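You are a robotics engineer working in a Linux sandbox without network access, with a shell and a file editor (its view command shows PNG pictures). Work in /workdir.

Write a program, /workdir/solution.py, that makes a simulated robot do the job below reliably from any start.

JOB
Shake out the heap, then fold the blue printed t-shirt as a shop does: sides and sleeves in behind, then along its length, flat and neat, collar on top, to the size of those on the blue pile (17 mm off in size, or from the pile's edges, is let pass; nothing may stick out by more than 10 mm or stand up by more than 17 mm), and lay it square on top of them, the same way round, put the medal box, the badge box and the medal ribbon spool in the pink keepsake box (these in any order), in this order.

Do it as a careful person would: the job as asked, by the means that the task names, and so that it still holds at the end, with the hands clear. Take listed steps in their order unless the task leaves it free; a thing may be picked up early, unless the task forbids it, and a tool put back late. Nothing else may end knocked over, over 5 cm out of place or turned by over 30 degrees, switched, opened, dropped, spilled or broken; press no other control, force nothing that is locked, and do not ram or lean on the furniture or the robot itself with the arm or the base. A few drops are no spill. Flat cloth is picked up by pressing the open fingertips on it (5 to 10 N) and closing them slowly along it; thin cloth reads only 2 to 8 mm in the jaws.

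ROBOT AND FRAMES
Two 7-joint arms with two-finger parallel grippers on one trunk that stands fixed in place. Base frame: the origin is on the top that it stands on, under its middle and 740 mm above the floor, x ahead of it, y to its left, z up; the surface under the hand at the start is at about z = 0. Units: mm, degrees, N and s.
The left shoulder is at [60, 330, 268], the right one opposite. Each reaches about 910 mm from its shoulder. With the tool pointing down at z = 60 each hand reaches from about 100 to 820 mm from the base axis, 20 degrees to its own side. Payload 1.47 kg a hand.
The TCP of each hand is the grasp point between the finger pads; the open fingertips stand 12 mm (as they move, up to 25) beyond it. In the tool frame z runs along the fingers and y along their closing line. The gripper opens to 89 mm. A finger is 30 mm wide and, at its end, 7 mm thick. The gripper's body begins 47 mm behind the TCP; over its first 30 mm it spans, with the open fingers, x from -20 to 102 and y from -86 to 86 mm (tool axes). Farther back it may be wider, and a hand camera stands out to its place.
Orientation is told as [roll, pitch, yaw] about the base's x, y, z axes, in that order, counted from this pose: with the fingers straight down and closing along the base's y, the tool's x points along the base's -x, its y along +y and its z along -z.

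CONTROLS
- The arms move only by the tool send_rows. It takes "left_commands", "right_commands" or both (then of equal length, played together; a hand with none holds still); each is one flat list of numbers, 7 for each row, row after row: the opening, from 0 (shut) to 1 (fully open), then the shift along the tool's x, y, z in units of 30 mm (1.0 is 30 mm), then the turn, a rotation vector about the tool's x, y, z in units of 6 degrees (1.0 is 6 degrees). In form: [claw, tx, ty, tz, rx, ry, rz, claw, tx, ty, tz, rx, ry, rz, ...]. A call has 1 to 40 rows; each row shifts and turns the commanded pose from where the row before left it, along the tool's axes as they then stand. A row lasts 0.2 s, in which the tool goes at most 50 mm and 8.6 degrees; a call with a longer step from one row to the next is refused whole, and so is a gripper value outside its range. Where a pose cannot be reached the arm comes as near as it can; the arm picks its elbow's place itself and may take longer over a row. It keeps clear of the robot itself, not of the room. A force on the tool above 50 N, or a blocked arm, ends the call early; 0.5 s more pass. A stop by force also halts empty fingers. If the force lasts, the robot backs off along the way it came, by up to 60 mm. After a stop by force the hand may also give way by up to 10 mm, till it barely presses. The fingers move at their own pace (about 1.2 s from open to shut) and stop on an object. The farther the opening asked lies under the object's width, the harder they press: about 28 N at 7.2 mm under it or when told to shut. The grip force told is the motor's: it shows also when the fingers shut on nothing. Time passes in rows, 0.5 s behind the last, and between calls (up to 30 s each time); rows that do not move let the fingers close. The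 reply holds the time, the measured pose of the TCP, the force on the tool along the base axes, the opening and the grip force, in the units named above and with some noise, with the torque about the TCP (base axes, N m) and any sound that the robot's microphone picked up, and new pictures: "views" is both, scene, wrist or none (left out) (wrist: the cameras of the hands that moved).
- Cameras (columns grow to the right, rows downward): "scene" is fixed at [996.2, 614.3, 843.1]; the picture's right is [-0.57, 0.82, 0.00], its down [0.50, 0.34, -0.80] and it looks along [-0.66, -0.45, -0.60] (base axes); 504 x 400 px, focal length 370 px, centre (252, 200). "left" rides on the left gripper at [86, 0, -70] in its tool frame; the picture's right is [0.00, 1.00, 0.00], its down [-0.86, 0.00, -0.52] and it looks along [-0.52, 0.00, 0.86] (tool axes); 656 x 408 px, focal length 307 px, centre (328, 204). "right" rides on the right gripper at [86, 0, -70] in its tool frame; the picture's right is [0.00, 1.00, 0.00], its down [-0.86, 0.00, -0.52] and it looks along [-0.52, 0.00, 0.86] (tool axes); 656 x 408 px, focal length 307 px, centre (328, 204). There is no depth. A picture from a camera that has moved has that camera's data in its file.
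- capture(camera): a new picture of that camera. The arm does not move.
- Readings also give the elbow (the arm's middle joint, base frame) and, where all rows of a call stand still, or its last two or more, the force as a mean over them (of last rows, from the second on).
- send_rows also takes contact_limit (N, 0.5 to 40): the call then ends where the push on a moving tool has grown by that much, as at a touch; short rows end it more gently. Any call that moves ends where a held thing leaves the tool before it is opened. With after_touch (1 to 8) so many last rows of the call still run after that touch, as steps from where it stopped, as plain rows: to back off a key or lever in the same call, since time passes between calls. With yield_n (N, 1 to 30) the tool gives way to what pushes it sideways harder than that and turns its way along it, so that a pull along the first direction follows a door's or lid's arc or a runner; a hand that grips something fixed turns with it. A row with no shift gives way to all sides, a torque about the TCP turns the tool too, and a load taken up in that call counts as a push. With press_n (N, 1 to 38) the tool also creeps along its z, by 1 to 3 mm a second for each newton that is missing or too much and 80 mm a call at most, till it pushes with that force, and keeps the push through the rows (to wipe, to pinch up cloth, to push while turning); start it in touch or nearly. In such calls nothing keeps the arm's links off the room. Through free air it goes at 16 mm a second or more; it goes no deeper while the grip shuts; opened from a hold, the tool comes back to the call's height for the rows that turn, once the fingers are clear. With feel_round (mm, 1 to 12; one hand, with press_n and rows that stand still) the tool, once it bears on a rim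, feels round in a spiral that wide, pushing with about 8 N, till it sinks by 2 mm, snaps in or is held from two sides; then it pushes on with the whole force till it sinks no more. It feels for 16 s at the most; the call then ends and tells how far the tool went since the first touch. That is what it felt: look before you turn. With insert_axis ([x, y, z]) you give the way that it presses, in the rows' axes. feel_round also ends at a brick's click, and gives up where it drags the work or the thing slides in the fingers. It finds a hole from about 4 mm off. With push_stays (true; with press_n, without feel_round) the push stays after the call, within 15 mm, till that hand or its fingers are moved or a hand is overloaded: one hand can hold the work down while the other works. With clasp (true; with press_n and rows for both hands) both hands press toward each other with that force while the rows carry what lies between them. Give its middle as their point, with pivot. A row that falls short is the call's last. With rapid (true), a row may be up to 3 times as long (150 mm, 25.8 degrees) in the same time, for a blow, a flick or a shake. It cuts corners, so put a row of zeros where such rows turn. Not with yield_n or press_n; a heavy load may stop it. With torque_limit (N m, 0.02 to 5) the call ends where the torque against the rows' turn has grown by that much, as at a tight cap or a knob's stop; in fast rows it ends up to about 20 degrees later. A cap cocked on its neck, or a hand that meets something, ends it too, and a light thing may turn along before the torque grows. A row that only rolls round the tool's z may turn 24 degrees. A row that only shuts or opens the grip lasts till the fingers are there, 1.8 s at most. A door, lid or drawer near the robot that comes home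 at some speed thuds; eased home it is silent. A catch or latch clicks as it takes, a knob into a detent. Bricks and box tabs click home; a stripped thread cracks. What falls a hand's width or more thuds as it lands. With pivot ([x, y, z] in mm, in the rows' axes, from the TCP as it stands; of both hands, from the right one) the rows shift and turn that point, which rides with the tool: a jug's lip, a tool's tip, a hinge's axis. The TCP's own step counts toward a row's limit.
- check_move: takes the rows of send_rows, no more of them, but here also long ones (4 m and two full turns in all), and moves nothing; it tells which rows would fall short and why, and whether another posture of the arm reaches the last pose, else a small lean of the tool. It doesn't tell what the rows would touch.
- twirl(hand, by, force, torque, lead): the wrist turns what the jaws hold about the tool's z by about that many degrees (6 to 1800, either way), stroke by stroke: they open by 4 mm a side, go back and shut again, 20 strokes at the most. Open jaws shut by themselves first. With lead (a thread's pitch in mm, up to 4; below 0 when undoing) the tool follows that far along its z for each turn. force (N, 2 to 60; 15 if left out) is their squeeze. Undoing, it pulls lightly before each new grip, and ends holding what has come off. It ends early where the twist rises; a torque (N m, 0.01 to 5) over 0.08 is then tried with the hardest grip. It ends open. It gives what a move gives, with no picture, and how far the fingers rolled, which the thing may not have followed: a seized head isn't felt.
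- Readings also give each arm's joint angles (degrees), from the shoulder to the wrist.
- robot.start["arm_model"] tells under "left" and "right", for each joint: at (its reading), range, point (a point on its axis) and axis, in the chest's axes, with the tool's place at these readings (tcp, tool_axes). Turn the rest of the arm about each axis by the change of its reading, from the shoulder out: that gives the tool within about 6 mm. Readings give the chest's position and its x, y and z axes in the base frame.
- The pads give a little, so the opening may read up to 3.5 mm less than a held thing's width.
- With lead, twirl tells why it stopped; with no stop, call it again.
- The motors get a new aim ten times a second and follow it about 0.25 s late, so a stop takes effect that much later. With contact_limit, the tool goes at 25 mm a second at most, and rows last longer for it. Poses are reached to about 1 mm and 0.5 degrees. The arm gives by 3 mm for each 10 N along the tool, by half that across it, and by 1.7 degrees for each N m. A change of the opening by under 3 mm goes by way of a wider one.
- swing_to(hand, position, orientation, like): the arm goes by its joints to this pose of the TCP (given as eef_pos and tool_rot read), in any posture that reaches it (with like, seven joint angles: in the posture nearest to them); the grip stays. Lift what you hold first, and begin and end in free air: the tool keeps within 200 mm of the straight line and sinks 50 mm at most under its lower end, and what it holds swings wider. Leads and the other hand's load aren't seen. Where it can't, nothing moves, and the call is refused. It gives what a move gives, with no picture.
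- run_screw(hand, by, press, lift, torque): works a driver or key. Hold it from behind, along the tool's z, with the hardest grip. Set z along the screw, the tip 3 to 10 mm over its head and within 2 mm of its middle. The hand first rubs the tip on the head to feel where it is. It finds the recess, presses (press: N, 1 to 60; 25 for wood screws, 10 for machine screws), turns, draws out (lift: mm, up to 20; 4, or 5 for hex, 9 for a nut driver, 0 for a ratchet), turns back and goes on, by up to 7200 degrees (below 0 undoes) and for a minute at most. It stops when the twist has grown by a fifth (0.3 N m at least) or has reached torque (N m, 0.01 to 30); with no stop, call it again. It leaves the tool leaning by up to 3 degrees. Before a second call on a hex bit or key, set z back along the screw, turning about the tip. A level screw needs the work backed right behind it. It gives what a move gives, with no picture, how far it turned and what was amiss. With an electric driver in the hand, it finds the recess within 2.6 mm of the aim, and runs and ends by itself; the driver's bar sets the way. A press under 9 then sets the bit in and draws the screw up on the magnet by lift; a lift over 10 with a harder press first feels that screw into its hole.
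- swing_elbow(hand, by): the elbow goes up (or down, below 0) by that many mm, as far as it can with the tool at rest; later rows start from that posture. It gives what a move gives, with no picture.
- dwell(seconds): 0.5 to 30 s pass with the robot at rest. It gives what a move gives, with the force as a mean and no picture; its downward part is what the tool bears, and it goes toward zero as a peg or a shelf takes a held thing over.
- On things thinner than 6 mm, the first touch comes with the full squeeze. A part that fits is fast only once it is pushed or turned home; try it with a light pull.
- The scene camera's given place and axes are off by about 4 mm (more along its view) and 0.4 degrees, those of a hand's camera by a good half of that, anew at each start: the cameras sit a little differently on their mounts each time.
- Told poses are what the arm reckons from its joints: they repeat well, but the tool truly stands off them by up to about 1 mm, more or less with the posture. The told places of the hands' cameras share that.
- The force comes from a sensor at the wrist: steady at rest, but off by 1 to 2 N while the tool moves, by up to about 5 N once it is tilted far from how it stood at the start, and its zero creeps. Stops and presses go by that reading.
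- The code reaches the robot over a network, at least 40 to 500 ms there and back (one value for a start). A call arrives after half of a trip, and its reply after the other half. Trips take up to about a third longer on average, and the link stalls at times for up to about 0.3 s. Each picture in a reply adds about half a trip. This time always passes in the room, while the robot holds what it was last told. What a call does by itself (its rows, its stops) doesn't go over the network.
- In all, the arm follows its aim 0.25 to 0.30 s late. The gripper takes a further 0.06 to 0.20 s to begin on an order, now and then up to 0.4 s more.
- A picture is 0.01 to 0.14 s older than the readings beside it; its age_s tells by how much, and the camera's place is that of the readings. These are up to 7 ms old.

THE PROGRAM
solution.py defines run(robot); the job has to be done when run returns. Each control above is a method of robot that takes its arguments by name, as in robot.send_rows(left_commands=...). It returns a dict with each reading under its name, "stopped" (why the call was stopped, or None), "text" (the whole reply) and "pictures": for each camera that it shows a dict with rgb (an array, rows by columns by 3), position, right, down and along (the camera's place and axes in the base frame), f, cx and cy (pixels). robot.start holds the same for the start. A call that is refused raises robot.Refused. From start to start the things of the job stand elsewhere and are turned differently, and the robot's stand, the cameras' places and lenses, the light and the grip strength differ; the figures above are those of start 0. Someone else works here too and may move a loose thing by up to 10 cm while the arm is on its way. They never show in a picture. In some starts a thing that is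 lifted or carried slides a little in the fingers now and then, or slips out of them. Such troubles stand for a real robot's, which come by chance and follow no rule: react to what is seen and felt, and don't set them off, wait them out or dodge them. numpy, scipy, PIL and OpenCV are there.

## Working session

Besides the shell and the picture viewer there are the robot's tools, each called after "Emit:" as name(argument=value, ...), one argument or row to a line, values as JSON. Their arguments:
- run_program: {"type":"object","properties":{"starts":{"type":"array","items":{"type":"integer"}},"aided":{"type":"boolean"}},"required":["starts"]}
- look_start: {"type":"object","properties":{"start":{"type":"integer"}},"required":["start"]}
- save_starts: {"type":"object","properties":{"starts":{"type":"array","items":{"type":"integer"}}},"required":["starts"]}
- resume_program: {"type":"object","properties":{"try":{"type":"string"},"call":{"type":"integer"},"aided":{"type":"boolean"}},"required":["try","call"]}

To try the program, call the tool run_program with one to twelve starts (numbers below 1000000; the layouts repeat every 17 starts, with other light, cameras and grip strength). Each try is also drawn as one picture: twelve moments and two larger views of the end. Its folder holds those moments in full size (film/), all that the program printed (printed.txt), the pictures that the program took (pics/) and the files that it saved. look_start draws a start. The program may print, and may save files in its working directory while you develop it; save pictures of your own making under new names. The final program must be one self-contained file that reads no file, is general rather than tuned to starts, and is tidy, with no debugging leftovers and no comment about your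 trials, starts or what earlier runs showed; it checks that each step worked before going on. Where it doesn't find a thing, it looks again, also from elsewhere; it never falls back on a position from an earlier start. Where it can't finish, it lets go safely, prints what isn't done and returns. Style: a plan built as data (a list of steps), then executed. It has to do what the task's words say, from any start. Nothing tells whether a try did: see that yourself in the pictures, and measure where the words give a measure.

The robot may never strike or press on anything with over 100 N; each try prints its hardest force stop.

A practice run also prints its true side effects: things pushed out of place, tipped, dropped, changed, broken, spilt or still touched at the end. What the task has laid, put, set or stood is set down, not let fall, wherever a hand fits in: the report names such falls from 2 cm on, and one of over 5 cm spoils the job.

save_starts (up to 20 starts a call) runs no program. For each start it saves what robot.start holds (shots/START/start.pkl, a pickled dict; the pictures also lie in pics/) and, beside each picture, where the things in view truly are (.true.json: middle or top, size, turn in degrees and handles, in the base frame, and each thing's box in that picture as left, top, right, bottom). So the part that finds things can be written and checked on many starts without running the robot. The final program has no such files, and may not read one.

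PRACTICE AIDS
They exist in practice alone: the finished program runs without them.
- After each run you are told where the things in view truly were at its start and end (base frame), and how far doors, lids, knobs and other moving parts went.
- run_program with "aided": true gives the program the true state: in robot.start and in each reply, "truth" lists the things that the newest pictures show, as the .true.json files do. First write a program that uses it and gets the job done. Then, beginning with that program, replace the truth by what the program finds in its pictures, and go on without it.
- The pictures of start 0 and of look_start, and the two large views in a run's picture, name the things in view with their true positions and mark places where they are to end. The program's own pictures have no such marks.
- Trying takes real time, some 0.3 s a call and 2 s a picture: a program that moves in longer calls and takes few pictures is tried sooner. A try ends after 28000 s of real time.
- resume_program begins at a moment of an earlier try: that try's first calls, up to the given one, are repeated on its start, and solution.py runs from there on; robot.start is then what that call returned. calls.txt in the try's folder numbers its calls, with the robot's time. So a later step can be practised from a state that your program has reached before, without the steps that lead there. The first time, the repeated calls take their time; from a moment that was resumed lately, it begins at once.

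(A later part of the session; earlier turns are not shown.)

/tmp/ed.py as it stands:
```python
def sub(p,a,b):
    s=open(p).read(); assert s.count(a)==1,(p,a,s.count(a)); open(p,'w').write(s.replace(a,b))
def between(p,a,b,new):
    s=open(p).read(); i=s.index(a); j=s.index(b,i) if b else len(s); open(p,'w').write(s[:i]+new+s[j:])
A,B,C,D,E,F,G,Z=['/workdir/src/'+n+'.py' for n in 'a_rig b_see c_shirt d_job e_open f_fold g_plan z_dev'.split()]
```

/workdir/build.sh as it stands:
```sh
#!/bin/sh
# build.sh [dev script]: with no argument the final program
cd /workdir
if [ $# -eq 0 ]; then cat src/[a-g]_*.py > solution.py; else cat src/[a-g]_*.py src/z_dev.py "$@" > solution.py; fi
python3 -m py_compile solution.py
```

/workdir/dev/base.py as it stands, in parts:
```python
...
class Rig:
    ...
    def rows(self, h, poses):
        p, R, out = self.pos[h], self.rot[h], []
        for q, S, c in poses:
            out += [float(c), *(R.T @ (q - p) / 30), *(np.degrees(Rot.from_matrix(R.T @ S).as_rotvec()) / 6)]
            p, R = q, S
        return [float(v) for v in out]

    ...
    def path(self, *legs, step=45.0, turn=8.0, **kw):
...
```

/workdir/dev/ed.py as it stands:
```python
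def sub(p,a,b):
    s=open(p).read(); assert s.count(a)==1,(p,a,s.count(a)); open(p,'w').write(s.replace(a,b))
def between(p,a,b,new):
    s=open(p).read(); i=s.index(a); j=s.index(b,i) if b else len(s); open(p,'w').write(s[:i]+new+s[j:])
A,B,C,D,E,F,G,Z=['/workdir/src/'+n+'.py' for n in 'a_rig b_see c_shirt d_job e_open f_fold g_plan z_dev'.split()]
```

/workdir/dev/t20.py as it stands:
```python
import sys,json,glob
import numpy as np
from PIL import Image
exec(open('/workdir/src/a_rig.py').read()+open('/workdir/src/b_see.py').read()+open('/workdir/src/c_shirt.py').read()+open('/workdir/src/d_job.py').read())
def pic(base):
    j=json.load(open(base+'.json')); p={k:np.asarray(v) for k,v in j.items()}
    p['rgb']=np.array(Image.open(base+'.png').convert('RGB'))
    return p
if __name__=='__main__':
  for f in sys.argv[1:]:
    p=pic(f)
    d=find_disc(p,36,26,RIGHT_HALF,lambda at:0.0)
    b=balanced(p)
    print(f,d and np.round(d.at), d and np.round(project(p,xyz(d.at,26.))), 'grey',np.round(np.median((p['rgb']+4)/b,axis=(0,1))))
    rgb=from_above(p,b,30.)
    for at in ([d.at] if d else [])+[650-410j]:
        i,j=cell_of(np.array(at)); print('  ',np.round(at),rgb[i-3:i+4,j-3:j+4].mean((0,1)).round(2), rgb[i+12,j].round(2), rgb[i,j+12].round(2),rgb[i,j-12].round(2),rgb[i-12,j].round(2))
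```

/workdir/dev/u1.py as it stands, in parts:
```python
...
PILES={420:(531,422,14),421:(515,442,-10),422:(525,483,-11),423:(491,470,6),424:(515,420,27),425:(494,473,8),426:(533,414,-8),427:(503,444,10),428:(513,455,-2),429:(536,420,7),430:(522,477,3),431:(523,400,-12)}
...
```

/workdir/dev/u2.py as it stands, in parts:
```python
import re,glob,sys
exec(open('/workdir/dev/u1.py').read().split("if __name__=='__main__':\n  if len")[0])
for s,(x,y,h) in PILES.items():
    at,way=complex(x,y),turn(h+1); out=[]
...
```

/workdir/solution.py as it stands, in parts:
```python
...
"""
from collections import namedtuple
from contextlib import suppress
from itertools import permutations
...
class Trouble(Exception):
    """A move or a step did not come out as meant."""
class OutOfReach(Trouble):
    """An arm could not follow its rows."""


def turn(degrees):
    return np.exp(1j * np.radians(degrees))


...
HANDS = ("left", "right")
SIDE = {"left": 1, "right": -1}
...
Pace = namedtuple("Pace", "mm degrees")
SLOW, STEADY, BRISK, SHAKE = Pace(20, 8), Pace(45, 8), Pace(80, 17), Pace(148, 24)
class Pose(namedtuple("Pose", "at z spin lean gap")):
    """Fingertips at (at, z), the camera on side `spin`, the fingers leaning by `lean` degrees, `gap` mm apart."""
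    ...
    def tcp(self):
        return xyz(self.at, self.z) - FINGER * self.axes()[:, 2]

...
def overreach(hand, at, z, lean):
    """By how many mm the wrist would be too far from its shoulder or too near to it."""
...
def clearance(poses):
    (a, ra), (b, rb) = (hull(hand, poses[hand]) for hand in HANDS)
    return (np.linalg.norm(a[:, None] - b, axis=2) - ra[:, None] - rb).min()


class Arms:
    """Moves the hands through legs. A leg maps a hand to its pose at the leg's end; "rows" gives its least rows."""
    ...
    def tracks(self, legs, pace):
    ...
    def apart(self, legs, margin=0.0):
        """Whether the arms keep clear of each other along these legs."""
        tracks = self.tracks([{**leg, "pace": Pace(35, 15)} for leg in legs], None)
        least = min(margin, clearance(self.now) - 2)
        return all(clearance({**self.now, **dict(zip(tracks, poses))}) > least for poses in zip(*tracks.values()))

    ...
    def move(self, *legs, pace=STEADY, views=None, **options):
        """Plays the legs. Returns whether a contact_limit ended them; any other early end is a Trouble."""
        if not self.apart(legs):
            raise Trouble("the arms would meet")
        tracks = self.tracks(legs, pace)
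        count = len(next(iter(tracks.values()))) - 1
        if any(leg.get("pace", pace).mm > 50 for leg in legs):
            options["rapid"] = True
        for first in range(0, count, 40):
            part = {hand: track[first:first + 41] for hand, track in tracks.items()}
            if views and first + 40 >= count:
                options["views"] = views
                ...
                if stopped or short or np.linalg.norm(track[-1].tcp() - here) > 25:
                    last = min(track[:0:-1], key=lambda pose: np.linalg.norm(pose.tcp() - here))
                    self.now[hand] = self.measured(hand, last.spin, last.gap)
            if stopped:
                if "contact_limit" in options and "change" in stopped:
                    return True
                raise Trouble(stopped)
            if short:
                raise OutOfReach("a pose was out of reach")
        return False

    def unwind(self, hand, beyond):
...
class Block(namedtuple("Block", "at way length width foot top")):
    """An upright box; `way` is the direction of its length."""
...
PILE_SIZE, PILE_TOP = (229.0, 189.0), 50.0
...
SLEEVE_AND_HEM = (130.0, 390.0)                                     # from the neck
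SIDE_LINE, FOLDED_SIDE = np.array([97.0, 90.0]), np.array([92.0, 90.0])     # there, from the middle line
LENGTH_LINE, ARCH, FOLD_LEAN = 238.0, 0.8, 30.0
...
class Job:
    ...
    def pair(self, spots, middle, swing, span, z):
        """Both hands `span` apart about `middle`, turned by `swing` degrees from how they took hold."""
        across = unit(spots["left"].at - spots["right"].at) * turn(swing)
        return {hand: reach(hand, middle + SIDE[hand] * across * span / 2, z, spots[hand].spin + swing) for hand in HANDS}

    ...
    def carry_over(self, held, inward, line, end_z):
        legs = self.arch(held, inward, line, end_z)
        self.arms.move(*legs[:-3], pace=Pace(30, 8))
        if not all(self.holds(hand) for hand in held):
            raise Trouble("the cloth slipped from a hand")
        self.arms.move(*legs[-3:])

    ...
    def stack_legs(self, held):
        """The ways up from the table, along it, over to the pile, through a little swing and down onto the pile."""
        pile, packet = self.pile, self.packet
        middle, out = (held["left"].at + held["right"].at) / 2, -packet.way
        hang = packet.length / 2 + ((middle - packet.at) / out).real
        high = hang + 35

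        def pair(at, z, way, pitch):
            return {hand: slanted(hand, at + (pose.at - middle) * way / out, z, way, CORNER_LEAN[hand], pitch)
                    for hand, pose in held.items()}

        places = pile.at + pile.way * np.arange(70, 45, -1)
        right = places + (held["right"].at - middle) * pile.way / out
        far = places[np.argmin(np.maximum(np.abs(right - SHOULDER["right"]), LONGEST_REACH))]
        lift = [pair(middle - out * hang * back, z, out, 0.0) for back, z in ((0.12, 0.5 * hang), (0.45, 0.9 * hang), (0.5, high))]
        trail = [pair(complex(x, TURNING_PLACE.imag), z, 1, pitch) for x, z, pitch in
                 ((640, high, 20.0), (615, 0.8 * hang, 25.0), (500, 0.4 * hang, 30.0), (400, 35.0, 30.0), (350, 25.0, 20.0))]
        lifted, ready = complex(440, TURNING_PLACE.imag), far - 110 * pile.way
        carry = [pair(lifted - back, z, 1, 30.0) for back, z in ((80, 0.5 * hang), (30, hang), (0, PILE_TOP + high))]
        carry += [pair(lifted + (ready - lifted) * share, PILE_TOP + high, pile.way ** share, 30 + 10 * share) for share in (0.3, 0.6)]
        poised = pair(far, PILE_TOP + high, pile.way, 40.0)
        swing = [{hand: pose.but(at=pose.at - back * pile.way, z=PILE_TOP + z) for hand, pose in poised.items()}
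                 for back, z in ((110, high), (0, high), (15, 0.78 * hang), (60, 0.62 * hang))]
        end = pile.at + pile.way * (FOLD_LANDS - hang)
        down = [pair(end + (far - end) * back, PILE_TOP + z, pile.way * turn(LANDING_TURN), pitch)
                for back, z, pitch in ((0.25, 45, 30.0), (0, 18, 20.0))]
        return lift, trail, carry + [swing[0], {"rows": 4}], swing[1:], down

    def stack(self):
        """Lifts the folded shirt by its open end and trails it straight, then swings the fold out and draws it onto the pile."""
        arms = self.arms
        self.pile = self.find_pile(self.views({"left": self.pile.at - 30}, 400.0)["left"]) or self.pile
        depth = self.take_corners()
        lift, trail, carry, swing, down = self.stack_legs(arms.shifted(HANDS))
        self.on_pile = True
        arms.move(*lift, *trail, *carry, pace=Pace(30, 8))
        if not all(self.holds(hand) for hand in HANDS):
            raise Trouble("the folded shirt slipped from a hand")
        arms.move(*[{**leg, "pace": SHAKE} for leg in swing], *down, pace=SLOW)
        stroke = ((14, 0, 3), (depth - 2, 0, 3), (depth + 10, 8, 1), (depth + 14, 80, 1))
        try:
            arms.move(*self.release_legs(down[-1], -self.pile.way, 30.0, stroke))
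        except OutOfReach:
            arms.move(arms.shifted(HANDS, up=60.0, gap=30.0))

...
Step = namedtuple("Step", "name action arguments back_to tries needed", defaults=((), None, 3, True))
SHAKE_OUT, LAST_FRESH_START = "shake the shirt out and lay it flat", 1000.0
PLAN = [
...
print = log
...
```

View /workdir/dev/v.png

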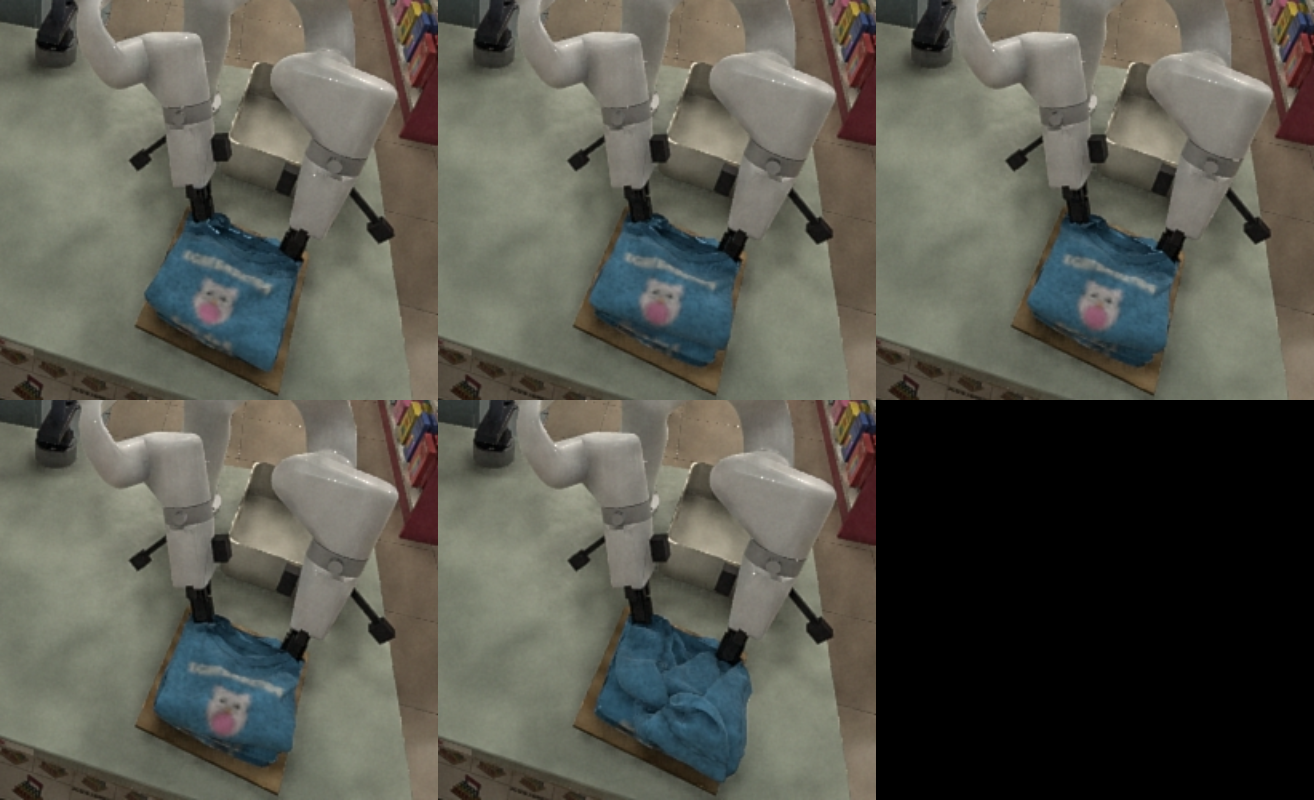

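```bash
cd /workdir; cp -r src /tmp/src_before_034; python3 - <<'E'
import sys; sys.path.insert(0,'/workdir/dev')
from ed import *
sub(A,'from collections import namedtuple\n','import re\nfrom collections import namedtuple\n')
sub(A,'''    """An arm could not follow its rows."""
''','''    """An arm could not follow its rows. It stands `miss` mm off, and `rest` are the poses that were still to come."""

    def __init__(self, miss, rest):
        super().__init__(f"a pose was out of reach by {miss:.0f} mm")
        self.miss, self.rest = miss, rest
''')
sub(A,'''        if not self.apart(legs):
            raise Trouble("the arms would meet")''','''        if not self.apart(legs, -10.0):
            raise Trouble("the arms would meet")''')
sub(A,'''                raise OutOfReach("a pose was out of reach")
        return False
''','''                row = min(count, first + min(map(int, re.findall(r"arm can: row (\\d+)", self.reply["text"])), default=40))
                miss = max(np.linalg.norm(track[row].tcp() - self.now[hand].tcp()) for hand, track in tracks.items())
                raise OutOfReach(miss, [dict(zip(tracks, poses)) for poses in zip(*tracks.values())][row + 1:])
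        return False

    def haul(self, *legs, pace=STEADY):
        """Plays legs with cloth in the hands. Poses that an arm just falls short of are passed by."""
        for passes_left in range(8, -1, -1):
            try:
                self.move(*legs, pace=pace)
                return
            except OutOfReach as short:
                if short.miss > 50 or not passes_left:
                    raise
                legs = short.rest[1:] or short.rest
                if not legs:
                    return
''')
sub(F,'''        self.arms.move(*legs[:-3], pace=Pace(30, 8))''','''        self.arms.haul(*legs[:-3], pace=Pace(30, 8))''')
sub(F,'''        self.arms.move(*legs[-3:])''','''        self.arms.haul(*legs[-3:])''')
sub(F,'np.arange(70, 45, -1)','np.arange(120, 45, -1)')
sub(F,'''        poised = pair(far, PILE_TOP + high, pile.way, 40.0)
''','''        pitches, left = np.arange(60.0, 39.0, -2), ready + (held["left"].at - middle) * pile.way / out
        cramped = overreach("left", left, PILE_TOP + high, pitches * pile.way)
        poised = pair(far, PILE_TOP + high, pile.way, pitches[np.argmin(np.maximum(cramped, 8))])
''')
sub(F,'(60, 0.62 * hang))]','(52, 0.58 * hang))]')
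sub(F,'arms.move(*lift, *trail, *carry, pace=Pace(30, 8))','arms.haul(*lift, *trail, *carry, pace=Pace(30, 8))')
sub(F,'arms.move(*[{**leg, "pace": SHAKE} for leg in swing], *down, pace=SLOW)','arms.haul(*[{**leg, "pace": SHAKE} for leg in swing], *down, pace=SLOW)')
sub(D,'np.array([97.0, 90.0]), np.array([92.0, 90.0])','np.array([96.0, 89.0]), np.array([90.0, 89.0])')
sub(G,'lay it flat", 1000.0','lay it flat", 450.0')
E
./build.sh; grep -n "OutOfReach(" solution.py
cat > dev/u3.py <<'E'
exec(open('/workdir/dev/u1.py').read().split("if __name__=='__main__':\n  if len")[0])
class Rb:
    class Refused(Exception): pass
import pickle
for s,(x,y,h) in PILES.items():
    job=Job.__new__(Job); job.pile=Block(complex(x,y),turn(h+1),229,189,15,50); job.packet=Block(410+105j,-1+0j,229,189,0,20)
    held={hd:Pose(410+105j+58+66j*SIDE[hd],20,90*SIDE[hd],0j,0) for hd in HANDS}
    lift,trail,carry,swing,down=job.stack_legs(held)
    a=Arms.__new__(Arms); a.now=held; ok=a.apart(lift+trail+carry+swing+down,-10.); ok0=a.apart(lift+trail+carry+swing+down,0.)
    a.now=carry[-2]; tr=a.tracks([{**l,"pace":SHAKE} for l in swing],SLOW)
    w=job.pile.way; far=(((swing[0]['left'].at+swing[0]['right'].at)/2-job.pile.at)/w).real
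    print(s,h,round(far),{k[0]:np.round(p.lean/w) for k,p in swing[0].items()},ok,ok0,'rows',len(tr['left'])-1,'clear',round(clearance(carry[-2])),round(clearance(swing[-1])),'ov',[round(float(overreach(k,p.at,p.z,p.lean))) for l in (carry[-2],swing[0],swing[-1]) for k,p in l.items()])
E
python3 dev/u3.py
for s in 420 422 423 425 427 429 428; do echo $s $(tail -1 runs/031_start$s/calls.txt) $(stat -c %y runs/031_start$s/printed.txt | cut -c12-16) $(stat -c %y $(ls runs/031_start$s/pics/*.png | head -1) | cut -c12-16) $(stat -c %y $(ls runs/031_start$s/pics/*.png | tail -1) | cut -c12-16); done
R=runs/024_start111/pics; timeout 60 python3 dev/mock.py 9 3 $R/001 $R/079 $R/090 $R/096 $R/114 | tail -3
```

```text
22:class OutOfReach(Trouble):
298:                raise OutOfReach(miss, [dict(zip(tracks, poses)) for poses in zip(*tracks.values())][row + 1:])
420 211 565.3 s send_rows 04:10 00:00 00:00
422 335 927.8 s send_rows 04:55 00:00 00:00
423 337 955.2 s send_rows 04:56 00:00 00:00
425 267 697.3 s send_rows 04:06 00:00 00:00
427 253 686.8 s send_rows 04:19 00:00 00:00
429 159 471.1 s send_rows 03:41 00:00 00:00
428 422 1121.5 s send_rows 05:06 00:00 00:00
could not fold the shirt along its length: the folded shirt is 431 by 314 mm, and 86 mm stick out
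Not done: fold the shirt along its length; lay the shirt on the pile; draw its front taut; pat it flat; have it lie flat and square on the pile; put the medal box in the keepsake box; put the badge box in the keepsake box; put the medal ribbon spool in the keepsake box; see that all three lie in the box; draw the hands back
ok, robot time 184.4
Traceback (most recent call last):
  File "/workdir/dev/u3.py", line 8, in <module>
    lift,trail,carry,swing,down=job.stack_legs(held)
                                ^^^^^^^^^^^^^^
AttributeError: 'Job' object has no attribute 'stack_legs'
```

```bash
cd /workdir; sed -i '1s/.*/import sys; sys.path.insert(0,"\/workdir"); from solution import *\nimport re; src=open("\/workdir\/dev\/u1.py").read(); exec(re.search(r"PILES *=.*?\\}", src, re.S)[0])/' dev/u3.py; python3 dev/u3.py; stat -c '%y %w' /tmp/solution_031.py runs/031_start420 | cut -c1-70; for s in $(seq 420 431); do echo $s $(tail -1 runs/031_start$s/calls.txt) $(stat -c %y runs/031_start$s/printed.txt | cut -c12-16); done; nproc
```

```text
420 14 86 {'l': np.complex128(48-2j), 'r': np.complex128(76+28j)} True True rows 3 clear 91 91 ov [6, 0, 0, 15, 0, 0]
421 -10 120 {'l': np.complex128(60-2j), 'r': np.complex128(52+40j)} True True rows 3 clear 89 105 ov [0, 0, 0, 8, 0, 0]
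422 -11 91 {'l': np.complex128(60-2j), 'r': np.complex128(48+58j)} True True rows 3 clear 86 108 ov [0, 0, 0, 15, 0, 0]
423 6 87 {'l': np.complex128(52-2j), 'r': np.complex128(66+42j)} True True rows 3 clear 70 105 ov [0, 0, 0, 15, 0, 0]
424 27 74 {'l': np.complex128(40-2j), 'r': np.complex128(81+12j)} True True rows 3 clear 76 76 ov [21, 0, 0, 15, 0, 0]
425 8 75 {'l': np.complex128(48-2j), 'r': np.complex128(69+40j)} True True rows 3 clear 64 104 ov [1, 0, 0, 14, 0, 0]
426 -8 120 {'l': np.complex128(60-2j), 'r': np.complex128(60+32j)} True True rows 3 clear 89 92 ov [0, 0, 0, 8, 0, 0]
427 10 96 {'l': np.complex128(48-2j), 'r': np.complex128(71+35j)} True True rows 3 clear 93 99 ov [0, 0, 0, 15, 0, 0]
428 -2 111 {'l': np.complex128(60-2j), 'r': np.complex128(63+47j)} True True rows 3 clear 94 105 ov [0, 0, 0, 15, 0, 0]
429 7 101 {'l': np.complex128(60-2j), 'r': np.complex128(71+35j)} True True rows 3 clear 100 100 ov [3, 0, 0, 15, 0, 0]
430 3 59 {'l': np.complex128(60-2j), 'r': np.complex128(66+45j)} True True rows 3 clear 65 105 ov [0, 0, 0, 15, 0, 0]
431 -12 120 {'l': np.complex128(60-2j), 'r': np.complex128(61+25j)} True True rows 3 clear 67 67 ov [0, 0, 0, 6, 0, 0]
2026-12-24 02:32:49.750566471 +0000 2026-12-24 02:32:49.745205682 +000
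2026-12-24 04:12:54.969425168 +0000 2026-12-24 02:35:27.729211456 +000
420 211 565.3 s send_rows 04:10
421 420 1093.8 s send_rows 05:07
422 335 927.8 s send_rows 04:55
423 337 955.2 s send_rows 04:56
424 198 500.1 s send_rows 03:49
425 267 697.3 s send_rows 04:06
426 473 1246.8 s send_rows 05:25
427 253 686.8 s send_rows 04:19
428 422 1121.5 s send_rows 05:06
429 159 471.1 s send_rows 03:41
430 495 1334.4 s send_rows 05:38
431 417 1107.7 s send_rows 05:03
2
```

```bash
cd /workdir; sed -i 's/lay it flat", 450.0/lay it flat", 420.0/' src/g_plan.py; ./build.sh; cp solution.py /tmp/solution_034.py; grep -c "" solution.py; grep -n "LAST_FRESH_START =" solution.py; grep -n "open(\|imwrite\|truth" solution.py | head
```

```text
1635
1598:SHAKE_OUT, LAST_FRESH_START = "shake the shirt out and lay it flat", 420.0
```

Emit:
run_program(
  starts=[432,433,434,435,436,437,438,439,440,441],
)

```text
start 432: the program ran to its end; ended at 583 s after 216 calls; force stops 0; side effects: none; picture: runs/034_start432/film.png
truly, at the start (base frame, mm): blue printed t-shirt middle [487.0, 106.0, 37.0], its own corners (two of the hem, then the upper outer ends) [[480.0, 64.0, 1.0], [461.0, 114.0, 2.0], [485.0, 208.0, 1.0], [546.0, 67.0, 1.0]], the middle of its top edge [469.0, 148.0, 41.0], 19% lying open; medal box middle [395.0, -196.0, 19.0], turned 78.0 degrees; keepsake box top [530.0, -376.0, 4.0], turned 91.0 degrees; badge box middle [409.0, -125.0, 20.0], turned 78.0 degrees; medal ribbon spool middle [478.0, -176.0, 21.0], turned 78.0 degrees; keepsake board middle [435.0, -167.0, 4.0], turned 78.0 degrees; pink keepsake box middle [530.0, -376.0, 23.0], turned 91.0 degrees
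truly, at the end (base frame, mm): blue printed t-shirt middle [526.0, 453.0, 59.0], its own corners (two of the hem, then the upper outer ends) [[439.0, 373.0, 55.0], [423.0, 451.0, 59.0], [536.0, 421.0, 55.0], [498.0, 486.0, 62.0]], the middle of its top edge [427.0, 410.0, 55.0], 29% lying open; medal box middle [488.0, -391.0, 15.0], turned 91.0 degrees; keepsake box top [530.0, -376.0, 4.0], turned 91.0 degrees; badge box middle [572.0, -388.0, 16.0], turned 91.0 degrees; medal ribbon spool middle [530.0, -343.0, 17.0], turned -12.0 degrees; folded blue t-shirt middle [506.0, 437.0, 39.0], turned 110.0 degrees; folded blue t-shirt middle [505.0, 433.0, 18.0], turned 109.0 degrees; keepsake board middle [435.0, -167.0, 4.0], turned 78.0 degrees; shirt board middle [504.0, 434.0, 4.0], turned 110.0 degrees; pink keepsake box middle [530.0, -376.0, 23.0], turned 91.0 degrees
medal ribbon spool: the medal ribbon spool is not well in the jaws
The shirt lies on the pile: it is 228 by 187 mm, 32 mm high, turned by 2 degrees and up to 11 mm off the pile's edges.
The job is done.

start 433: the program ran to its end; ended at 436 s after 174 calls; force stops 0; side effects: none; picture: runs/034_start433/film.png
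truly, at the start (base frame, mm): blue printed t-shirt middle [475.0, 102.0, 33.0], its own corners (two of the hem, then the upper outer ends) [[555.0, 110.0, 2.0], [482.0, 93.0, 1.0], [429.0, 202.0, 1.0], [531.0, 32.0, 1.0]], the middle of its top edge [383.0, 126.0, 2.0], 20% lying open; medal box middle [499.0, -158.0, 19.0], turned -168.0 degrees; keepsake box top [548.0, -352.0, 4.0], turned 101.0 degrees; badge box middle [429.0, -173.0, 20.0], turned -168.0 degrees; medal ribbon spool middle [448.0, -89.0, 21.0], turned -168.0 degrees; keepsake board middle [457.0, -132.0, 4.0], turned -168.0 degrees; folded blue t-shirt middle [485.0, 494.0, 39.0], turned 98.0 degrees; folded blue t-shirt middle [483.0, 490.0, 18.0], turned 97.0 degrees; shirt board middle [482.0, 491.0, 4.0], turned 97.0 degrees
truly, at the end (base frame, mm): blue printed t-shirt middle [503.0, 497.0, 60.0], its own corners (two of the hem, then the upper outer ends) [[418.0, 443.0, 59.0], [406.0, 516.0, 59.0], [500.0, 469.0, 61.0], [476.0, 524.0, 58.0]], the middle of its top edge [393.0, 488.0, 51.0], 28% lying open; medal box middle [510.0, -375.0, 15.0], turned -79.0 degrees; keepsake box top [548.0, -352.0, 4.0], turned 101.0 degrees; badge box middle [591.0, -360.0, 16.0], turned -79.0 degrees; medal ribbon spool middle [541.0, -325.0, 17.0], turned 111.0 degrees; folded blue t-shirt middle [484.0, 493.0, 39.0], turned 98.0 degrees; shirt board middle [482.0, 491.0, 4.0], turned 97.0 degrees; keepsake board middle [457.0, -132.0, 4.0], turned -168.0 degrees; pink keepsake box middle [548.0, -352.0, 23.0], turned 101.0 degrees
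badge box: a finger came down on something beside the badge box
The shirt lies on the pile: it is 222 by 197 mm, 33 mm high, turned by 0 degrees and up to 8 mm off the pile's edges.
The job is done.

start 434: the program ran to its end; ended at 731 s after 288 calls; force stops 0; side effects: keepsake medals was dropped, not set down; medal box was let fall 5 cm into its place; picture: runs/034_start434/film.png
truly, at the start (base frame, mm): blue printed t-shirt middle [487.0, 106.0, 37.0], its own corners (two of the hem, then the upper outer ends) [[480.0, 64.0, 1.0], [461.0, 114.0, 2.0], [485.0, 208.0, 1.0], [546.0, 67.0, 1.0]], the middle of its top edge [469.0, 148.0, 41.0], 19% lying open; medal box middle [464.0, -120.0, 19.0], turned 38.0 degrees; keepsake box top [496.0, -318.0, 4.0], turned 97.0 degrees; badge box middle [520.0, -76.0, 20.0], turned 38.0 degrees; medal ribbon spool middle [541.0, -159.0, 21.0], turned 38.0 degrees; keepsake board middle [513.0, -125.0, 4.0], turned 38.0 degrees; folded blue t-shirt middle [504.0, 452.0, 39.0], turned 64.0 degrees; folded blue t-shirt middle [500.0, 450.0, 18.0], turned 63.0 degrees; shirt board middle [499.0, 452.0, 4.0], turned 64.0 degrees; pink keepsake box middle [496.0, -318.0, 23.0], turned 97.0 degrees
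truly, at the end (base frame, mm): blue printed t-shirt middle [509.0, 442.0, 61.0], its own corners (two of the hem, then the upper outer ends) [[405.0, 467.0, 58.0], [470.0, 518.0, 60.0], [483.0, 421.0, 62.0], [496.0, 471.0, 54.0]], the middle of its top edge [412.0, 494.0, 51.0], 27% lying open; medal box middle [463.0, -332.0, 15.0], turned 98.0 degrees; keepsake box top [496.0, -318.0, 4.0], turned 97.0 degrees; badge box middle [541.0, -325.0, 16.0], turned 97.0 degrees; medal ribbon spool middle [492.0, -284.0, 17.0], turned -45.0 degrees; folded blue t-shirt middle [494.0, 457.0, 39.0], turned 64.0 degrees; folded blue t-shirt middle [499.0, 451.0, 18.0], turned 63.0 degrees; pink keepsake box middle [496.0, -318.0, 23.0], turned 97.0 degrees; shirt board middle [499.0, 452.0, 4.0], turned 64.0 degrees; keepsake board middle [510.0, -129.0, 4.0], turned 39.0 degrees
could not lay the shirt on the pile: a pose was out of reach by 21 mm
letting go: a pose was out of reach by 33 mm
laying the shirt down: a pose was out of reach by 23 mm
The shirt lies on the pile: it is 226 by 178 mm, 32 mm high, turned by 2 degrees and up to 6 mm off the pile's edges.
medal box: a finger came down on something beside the medal box
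medal box: stopped in row 8 (right hand): the held thing left the tool; the commanded pose is now the measured one
The job is done.

start 435: the program ran to its end; ended at 897 s after 305 calls; force stops 0; side effects: none; picture: runs/034_start435/film.png
truly, at the start (base frame, mm): blue printed t-shirt middle [475.0, 102.0, 33.0], its own corners (two of the hem, then the upper outer ends) [[555.0, 110.0, 2.0], [482.0, 93.0, 1.0], [429.0, 202.0, 1.0], [531.0, 32.0, 1.0]], the middle of its top edge [383.0, 126.0, 2.0], 20% lying open; medal box middle [496.0, -179.0, 19.0], turned 75.0 degrees; keepsake box top [585.0, -383.0, 4.0], turned 102.0 degrees; badge box middle [515.0, -109.0, 20.0], turned 75.0 degrees; medal ribbon spool middle [581.0, -165.0, 21.0], turned 75.0 degrees; folded blue t-shirt middle [495.0, 401.0, 39.0], turned 82.0 degrees; folded blue t-shirt middle [492.0, 399.0, 18.0], turned 81.0 degrees; shirt board middle [491.0, 400.0, 4.0], turned 81.0 degrees; pink keepsake box middle [585.0, -383.0, 23.0], turned 102.0 degrees
truly, at the end (base frame, mm): blue printed t-shirt middle [486.0, 386.0, 60.0], its own corners (two of the hem, then the upper outer ends) [[412.0, 383.0, 55.0], [424.0, 441.0, 54.0], [427.0, 352.0, 64.0], [464.0, 434.0, 57.0]], the middle of its top edge [368.0, 414.0, 39.0], 29% lying open; medal box middle [546.0, -405.0, 15.0], turned 101.0 degrees; keepsake box top [586.0, -383.0, 4.0], turned 102.0 degrees; badge box middle [629.0, -387.0, 16.0], turned 102.0 degrees; medal ribbon spool middle [580.0, -349.0, 17.0], turned 2.0 degrees; folded blue t-shirt middle [486.0, 402.0, 39.0], turned 82.0 degrees; folded blue t-shirt middle [492.0, 399.0, 18.0], turned 81.0 degrees; shirt board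 middle [491.0, 400.0, 4.0], turned 81.0 degrees; keepsake board middle [538.0, -151.0, 4.0], turned 75.0 degrees
could not have it lie flat and square on the pile: it is 257 by 190 mm, 39 mm high, turned by 1 degrees and up to 36 mm off the pile's edges
opening the shirt out: the shirt slipped from a hand
could not have it lie flat and square on the pile: it is 240 by 198 mm, 36 mm high, turned by 4 degrees and up to 20 mm off the pile's edges
Not done: have it lie flat and square on the pile

start 436: the program ran to its end; ended at 426 s after 139 calls; force stops 0; side effects: none; picture: runs/034_start436/film.png
truly, at the start (base frame, mm): blue printed t-shirt middle [475.0, 102.0, 33.0], its own corners (two of the hem, then the upper outer ends) [[555.0, 110.0, 2.0], [482.0, 93.0, 1.0], [429.0, 202.0, 1.0], [531.0, 32.0, 1.0]], the middle of its top edge [383.0, 126.0, 2.0], 20% lying open; medal box middle [403.0, -223.0, 19.0], turned 161.0 degrees; keepsake box top [503.0, -375.0, 4.0], turned 88.0 degrees; badge box middle [334.0, -200.0, 20.0], turned 161.0 degrees; medal ribbon spool middle [393.0, -138.0, 21.0], turned 161.0 degrees; keepsake board middle [379.0, -180.0, 4.0], turned 161.0 degrees; folded blue t-shirt middle [477.0, 399.0, 39.0], turned 85.0 degrees; folded blue t-shirt middle [474.0, 396.0, 18.0], turned 84.0 degrees; shirt board middle [473.0, 397.0, 4.0], turned 84.0 degrees; pink keepsake box middle [503.0, -375.0, 23.0], turned 88.0 degrees
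truly, at the end (base frame, mm): blue printed t-shirt middle [497.0, 398.0, 60.0], its own corners (two of the hem, then the upper outer ends) [[408.0, 386.0, 54.0], [417.0, 429.0, 57.0], [470.0, 375.0, 63.0], [475.0, 409.0, 54.0]], the middle of its top edge [378.0, 410.0, 51.0], 29% lying open; medal box middle [460.0, -385.0, 15.0], turned 89.0 degrees; keepsake box top [503.0, -375.0, 4.0], turned 88.0 degrees; badge box middle [546.0, -388.0, 16.0], turned 89.0 degrees; medal ribbon spool middle [506.0, -344.0, 17.0], turned -111.0 degrees; shirt board middle [473.0, 397.0, 4.0], turned 84.0 degrees; keepsake board middle [379.0, -180.0, 4.0], turned 161.0 degrees; pink keepsake box middle [503.0, -375.0, 23.0], turned 88.0 degrees
The shirt lies on the pile: it is 235 by 182 mm, 32 mm high, turned by 0 degrees and up to 11 mm off the pile's edges.
The job is done.

start 437: the program ran to its end; ended at 441 s after 169 calls; force stops 0; side effects: none; picture: runs/034_start437/film.png
truly, at the start (base frame, mm): blue printed t-shirt middle [487.0, 106.0, 37.0], its own corners (two of the hem, then the upper outer ends) [[480.0, 64.0, 1.0], [461.0, 114.0, 2.0], [485.0, 208.0, 1.0], [546.0, 67.0, 1.0]], the middle of its top edge [469.0, 148.0, 41.0], 19% lying open; medal box middle [419.0, -221.0, 19.0], turned 85.0 degrees; keepsake box top [578.0, -362.0, 4.0], turned 98.0 degrees; badge box middle [425.0, -149.0, 20.0], turned 85.0 degrees; medal ribbon spool middle [500.0, -192.0, 21.0], turned 85.0 degrees; keepsake board middle [456.0, -188.0, 4.0], turned 85.0 degrees; folded blue t-shirt middle [531.0, 422.0, 39.0], turned 104.0 degrees; folded blue t-shirt middle [530.0, 418.0, 18.0], turned 103.0 degrees; shirt board middle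 [529.0, 419.0, 4.0], turned 104.0 degrees
truly, at the end (base frame, mm): blue printed t-shirt middle [546.0, 418.0, 60.0], its own corners (two of the hem, then the upper outer ends) [[486.0, 353.0, 58.0], [454.0, 437.0, 59.0], [536.0, 465.0, 59.0], [507.0, 410.0, 54.0]], the middle of its top edge [436.0, 404.0, 51.0], 28% lying open; medal box middle [540.0, -378.0, 15.0], turned 98.0 degrees; keepsake box top [578.0, -362.0, 4.0], turned 98.0 degrees; badge box middle [622.0, -367.0, 16.0], turned 98.0 degrees; medal ribbon spool middle [571.0, -332.0, 17.0], turned 0.0 degrees; folded blue t-shirt middle [531.0, 421.0, 39.0], turned 105.0 degrees; folded blue t-shirt middle [529.0, 418.0, 18.0], turned 103.0 degrees; keepsake board middle [456.0, -188.0, 4.0], turned 85.0 degrees; shirt board middle [529.0, 419.0, 4.0], turned 104.0 degrees
The shirt lies on the pile: it is 231 by 191 mm, 39 mm high, turned by 8 degrees and up to 12 mm off the pile's edges.
The job is done.

start 438: the program ran to its end; ended at 371 s after 136 calls; force stops 0; side effects: none; picture: runs/034_start438/film.png
truly, at the start (base frame, mm): blue printed t-shirt middle [475.0, 102.0, 33.0], its own corners (two of the hem, then the upper outer ends) [[555.0, 110.0, 2.0], [482.0, 93.0, 1.0], [429.0, 202.0, 1.0], [531.0, 32.0, 1.0]], the middle of its top edge [383.0, 126.0, 2.0], 20% lying open; medal box middle [417.0, -193.0, 19.0], turned 65.0 degrees; keepsake box top [521.0, -379.0, 4.0], turned 67.0 degrees; badge box middle [447.0, -128.0, 20.0], turned 65.0 degrees; medal ribbon spool middle [503.0, -194.0, 21.0], turned 65.0 degrees; keepsake board middle [463.0, -175.0, 4.0], turned 65.0 degrees; pink keepsake box middle [521.0, -379.0, 23.0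], turned 67.0 degrees; folded blue t-shirt middle [516.0, 442.0, 39.0], turned 81.0 degrees; folded blue t-shirt middle [513.0, 439.0, 18.0], turned 79.0 degrees
truly, at the end (base frame, mm): blue printed t-shirt middle [539.0, 434.0, 59.0], its own corners (two of the hem, then the upper outer ends) [[438.0, 406.0, 56.0], [459.0, 486.0, 52.0], [517.0, 404.0, 60.0], [528.0, 470.0, 55.0]], the middle of its top edge [418.0, 464.0, 51.0], 29% lying open; medal box middle [478.0, -375.0, 15.0], turned 67.0 degrees; keepsake box top [521.0, -379.0, 4.0], turned 67.0 degrees; badge box middle [557.0, -405.0, 16.0], turned 67.0 degrees; medal ribbon spool middle [534.0, -348.0, 17.0], turned 131.0 degrees; folded blue t-shirt middle [498.0, 444.0, 39.0], turned 80.0 degrees; folded blue t-shirt middle [512.0, 439.0, 18.0], turned 79.0 degrees; keepsake board middle [465.0, -177.0, 4.0], turned 64.0 degrees; shirt board middle [512.0, 440.0, 4.0], turned 80.0 degrees; pink keepsake box middle [521.0, -379.0, 23.0], turned 67.0 degrees
The shirt lies on the pile: it is 234 by 192 mm, 32 mm high, turned by 0 degrees and up to 6 mm off the pile's edges.
The job is done.

start 439: the program ran to its end; ended at 444 s after 167 calls; force stops 0; side effects: none; picture: runs/034_start439/film.png
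truly, at the start (base frame, mm): blue printed t-shirt middle [453.0, 123.0, 37.0], its own corners (two of the hem, then the upper outer ends) [[460.0, 166.0, 1.0], [479.0, 116.0, 2.0], [455.0, 21.0, 1.0], [394.0, 162.0, 1.0]], the middle of its top edge [471.0, 81.0, 39.0], 19% lying open; medal box middle [444.0, -233.0, 19.0], turned 148.0 degrees; keepsake box top [571.0, -384.0, 4.0], turned 77.0 degrees; badge box middle [382.0, -195.0, 20.0], turned 148.0 degrees; medal ribbon spool middle [454.0, -148.0, 21.0], turned 148.0 degrees; keepsake board middle [431.0, -185.0, 4.0], turned 148.0 degrees; folded blue t-shirt middle [526.0, 483.0, 39.0], turned 80.0 degrees; folded blue t-shirt middle [523.0, 480.0, 18.0], turned 78.0 degrees; shirt board middle [523.0, 481.0, 4.0], turned 79.0 degrees
truly, at the end (base frame, mm): blue printed t-shirt middle [550.0, 474.0, 62.0], its own corners (two of the hem, then the upper outer ends) [[443.0, 436.0, 51.0], [481.0, 540.0, 58.0], [526.0, 452.0, 55.0], [535.0, 490.0, 67.0]], the middle of its top edge [431.0, 500.0, 54.0], 29% lying open; medal box middle [529.0, -387.0, 15.0], turned 77.0 degrees; keepsake box top [572.0, -384.0, 4.0], turned 77.0 degrees; badge box middle [610.0, -406.0, 16.0], turned 78.0 degrees; medal ribbon spool middle [580.0, -355.0, 17.0], turned -134.0 degrees; folded blue t-shirt middle [527.0, 483.0, 39.0], turned 80.0 degrees; folded blue t-shirt middle [523.0, 480.0, 18.0], turned 78.0 degrees; keepsake board middle [431.0, -185.0, 4.0], turned 148.0 degrees; shirt board middle [523.0, 481.0, 4.0], turned 79.0 degrees
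The shirt lies on the pile: it is 240 by 183 mm, 39 mm high, turned by 0 degrees and up to 14 mm off the pile's edges.
The job is done.

start 440: the program ran to its end; ended at 430 s after 153 calls; force stops 0; side effects: none; picture: runs/034_start440/film.png
truly, at the start (base frame, mm): blue printed t-shirt middle [487.0, 107.0, 37.0], its own corners (two of the hem, then the upper outer ends) [[480.0, 64.0, 1.0], [461.0, 114.0, 2.0], [485.0, 209.0, 1.0], [546.0, 68.0, 1.0]], the middle of its top edge [469.0, 148.0, 41.0], 19% lying open; medal box middle [387.0, -168.0, 19.0], turned 21.0 degrees; keepsake box top [551.0, -392.0, 4.0], turned 85.0 degrees; badge box middle [454.0, -142.0, 20.0], turned 21.0 degrees; medal ribbon spool middle [449.0, -228.0, 21.0], turned 21.0 degrees; keepsake board middle [433.0, -187.0, 4.0], turned 21.0 degrees; pink keepsake box middle [551.0, -392.0, 23.0], turned 85.0 degrees
truly, at the end (base frame, mm): blue printed t-shirt middle [510.0, 468.0, 60.0], its own corners (two of the hem, then the upper outer ends) [[422.0, 435.0, 58.0], [420.0, 478.0, 55.0], [488.0, 438.0, 61.0], [500.0, 497.0, 58.0]], the middle of its top edge [387.0, 451.0, 51.0], 29% lying open; medal box middle [508.0, -397.0, 15.0], turned 85.0 degrees; keepsake box top [552.0, -392.0, 4.0], turned 85.0 degrees; badge box middle [590.0, -405.0, 16.0], turned 85.0 degrees; medal ribbon spool middle [552.0, -355.0, 17.0], turned 110.0 degrees; folded blue t-shirt middle [488.0, 467.0, 18.0], turned 94.0 degrees; keepsake board middle [433.0, -187.0, 4.0], turned 21.0 degrees; shirt board middle [488.0, 468.0, 4.0], turned 95.0 degrees
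The shirt lies on the pile: it is 238 by 187 mm, 32 mm high, turned by 1 degrees and up to 6 mm off the pile's edges.
The job is done.

start 441: the program ran to its end; ended at 473 s after 185 calls; force stops 0; side effects: none; picture: runs/034_start441/film.png
truly, at the start (base frame, mm): blue printed t-shirt middle [487.0, 106.0, 37.0], its own corners (two of the hem, then the upper outer ends) [[480.0, 64.0, 1.0], [461.0, 114.0, 2.0], [485.0, 208.0, 1.0], [546.0, 67.0, 1.0]], the middle of its top edge [469.0, 148.0, 41.0], 19% lying open; medal box middle [492.0, -218.0, 19.0], turned -167.0 degrees; keepsake box top [548.0, -392.0, 4.0], turned 79.0 degrees; badge box middle [422.0, -234.0, 20.0], turned -167.0 degrees; medal ribbon spool middle [440.0, -150.0, 21.0], turned -167.0 degrees; keepsake board middle [450.0, -193.0, 4.0], turned -167.0 degrees; pink keepsake box middle [548.0, -392.0, 23.0], turned 79.0 degrees; folded blue t-shirt middle [516.0, 420.0, 39.0], turned 117.0 degrees; folded blue t-shirt middle [515.0, 416.0, 18.0], turned 116.0 degrees; shirt board middle [514.0, 417.0, 4.0], turned 116.0 degrees
truly, at the end (base frame, mm): blue printed t-shirt middle [536.0, 432.0, 61.0], its own corners (two of the hem, then the upper outer ends) [[460.0, 355.0, 60.0], [447.0, 408.0, 57.0], [527.0, 402.0, 61.0], [527.0, 429.0, 57.0]], the middle of its top edge [439.0, 377.0, 51.0], 27% lying open; medal box middle [504.0, -393.0, 15.0], turned -101.0 degrees; keepsake box top [549.0, -392.0, 4.0], turned 79.0 degrees; badge box middle [587.0, -409.0, 16.0], turned -100.0 degrees; medal ribbon spool middle [557.0, -361.0, 17.0], turned -90.0 degrees; folded blue t-shirt middle [516.0, 420.0, 39.0], turned 117.0 degrees;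 folded blue t-shirt middle [515.0, 416.0, 18.0], turned 116.0 degrees; keepsake board middle [450.0, -193.0, 4.0], turned -167.0 degrees; shirt board middle [514.0, 417.0, 4.0], turned 116.0 degrees
The shirt lies on the pile: it is 227 by 187 mm, 39 mm high, turned by 3 degrees and up to 12 mm off the pile's edges.
medal box: the medal box is not well in the jaws
The job is done.
```

```bash
cd /workdir; for s in $(seq 432 441); do echo $s $(tail -1 runs/034_start$s/calls.txt) $(stat -c %y runs/034_start$s/printed.txt | cut -c12-16); done; ls runs/034_start434/pics | tail -24 | tr '\n' ' '; ls runs/034_start434/film; python3 - <<'E'
import cv2,glob,numpy as np
ims=[]
for s in range(432,442):
    fs=sorted(glob.glob(f'runs/034_start{s}/pics/*_left.png'))
    im=cv2.imread(fs[-1])[40:400,130:530].copy(); cv2.putText(im,str(s),(5,25),0,0.9,(0,0,255),2); ims.append(im)
cv2.imwrite('dev/v.png',np.vstack([np.hstack(ims[:5]),np.hstack(ims[5:])]))
E
```

```text
432 216 583.2 s send_rows 07:52
433 174 436.0 s send_rows 07:41
434 287 730.5 s send_rows 08:10
435 305 896.6 s send_rows 08:21
436 139 425.7 s send_rows 07:36
437 169 440.7 s send_rows 07:43
438 136 371.3 s send_rows 07:32
439 167 444.3 s send_rows 07:41
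440 153 430.1 s send_rows 07:39
441 185 472.7 s send_rows 07:45
304_right.json 304_right.png 306_right.json 306_right.png 310_right.json 310_right.png 312_right.json 312_right.png 318_right.json 318_right.png 320_right.json 320_right.png 322_right.json 322_right.png 328_right.json 328_right.png 329_right.json 329_right.png 330_right.json 330_right.png 336_right.json 336_right.png 337_right.json 337_right.png 00_0s.png
01_34s.png
02_58s.png
03_98s.png
04_128s.png
05_183s.png
06_230s.png
07_323s.png
08_402s.png
09_557s.png
10_655s.png
11_731s.png
```

View /workdir/dev/v.png

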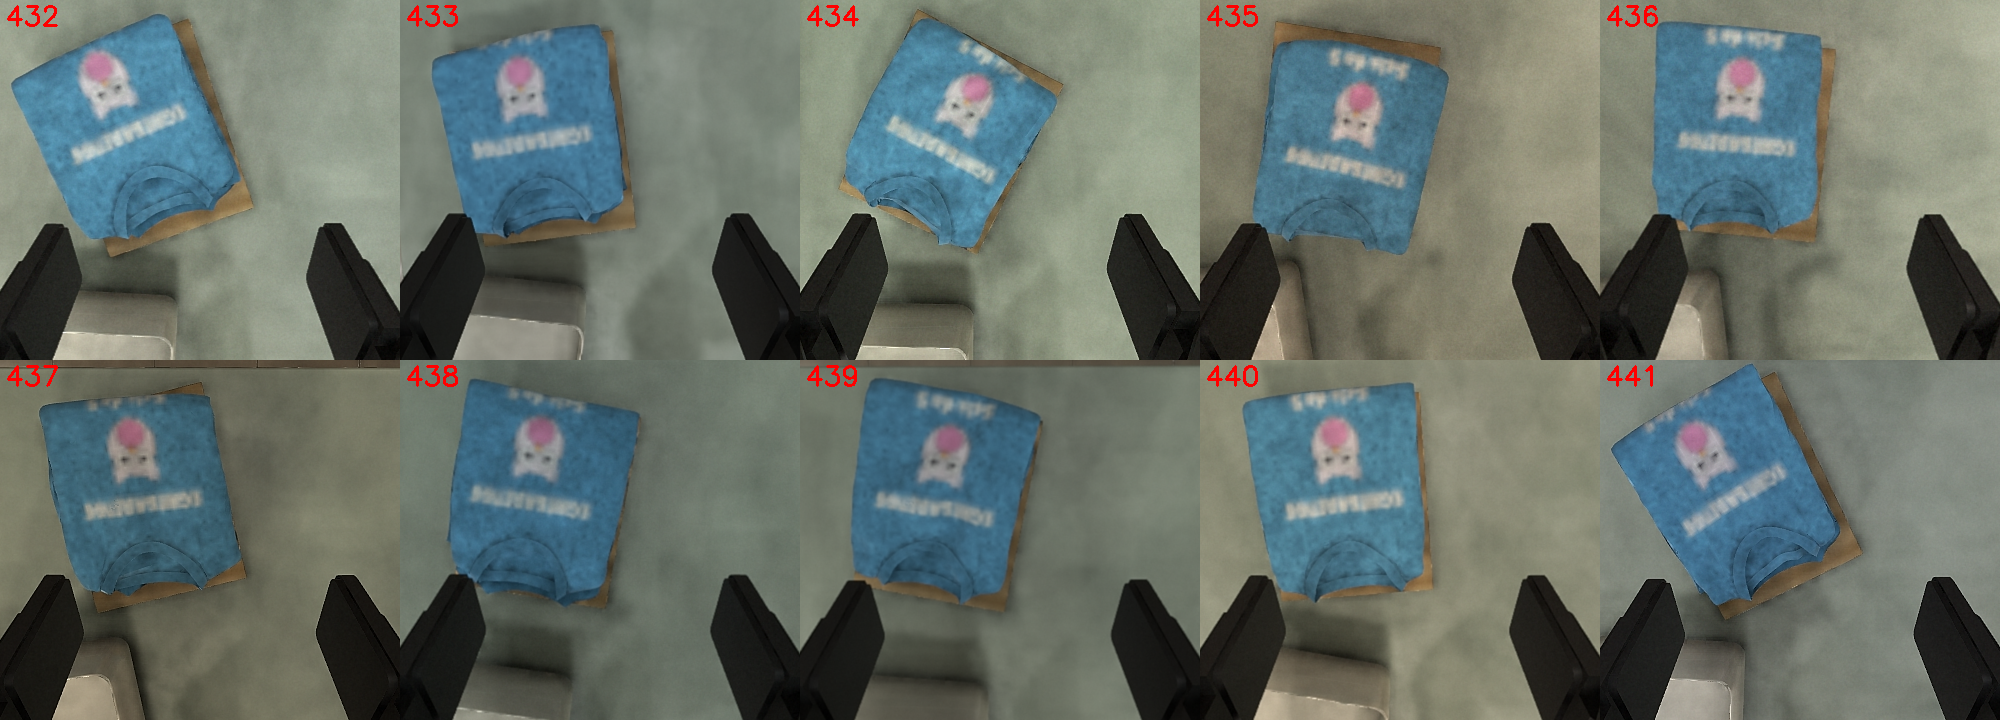

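```bash
cd /workdir; python3 - <<'E'
import cv2,glob,numpy as np,json,os
def row(fs,w=400):
    out=[]
    for f in fs:
        im=cv2.resize(cv2.imread(f),(w,int(w*408/656))); cv2.putText(im,f.split('start')[1][:3]+' '+os.path.basename(f)[:5],(5,20),0,0.6,(0,0,255),2); out.append(im)
    while len(out)<5: out.append(out[0]*0)
    return np.hstack(out)
r=sorted(glob.glob('runs/034_start434/pics/*_right.png'))[-16:-6]
L=[]
for f in sorted(glob.glob('runs/034_start435/pics/*_left.png')):
    j=json.load(open(f[:-3]+'json')); p=j.get('position')
    if p[1]>280 and p[2]<420: L.append(f)
print([os.path.basename(f) for f in L])
L=L[::2][-10:]
cv2.imwrite('dev/v.png',np.vstack([row(r[:5]),row(r[5:]),row(L[:5])]+([row(L[5:])] if L[5:] else [])))
E
sed -n '235,262p' runs/034_start434/calls.txt | tr '\n' ';'
```

```text
['143_left.png', '146_left.png', '153_left.png', '154_left.png', '159_left.png', '161_left.png', '166_left.png', '167_left.png', '181_left.png', '182_left.png', '302_left.png', '304_left.png', '311_left.png', '312_left.png', '317_left.png', '318_left.png', '324_left.png', '325_left.png']
235 618.5 s swing_to;236 619.9 s send_rows;237 620.8 s swing_to;238 624.2 s send_rows;239 626.6 s send_rows;240 628.0 s send_rows;241 628.8 s send_rows;242 630.3 s send_rows;243 631.7 s send_rows;244 634.3 s send_rows;245 636.7 s send_rows;246 638.1 s send_rows;247 640.0 s send_rows;248 648.6 s send_rows;249 655.0 s send_rows;250 655.8 s send_rows;251 657.4 s send_rows;252 658.8 s send_rows;253 659.6 s swing_to;254 661.4 s send_rows;255 665.6 s swing_to;256 667.7 s send_rows;257 669.0 s send_rows;258 670.8 s send_rows;259 672.3 s send_rows;260 674.7 s send_rows;261 676.7 s swing_to;262 679.2 s send_rows;
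```

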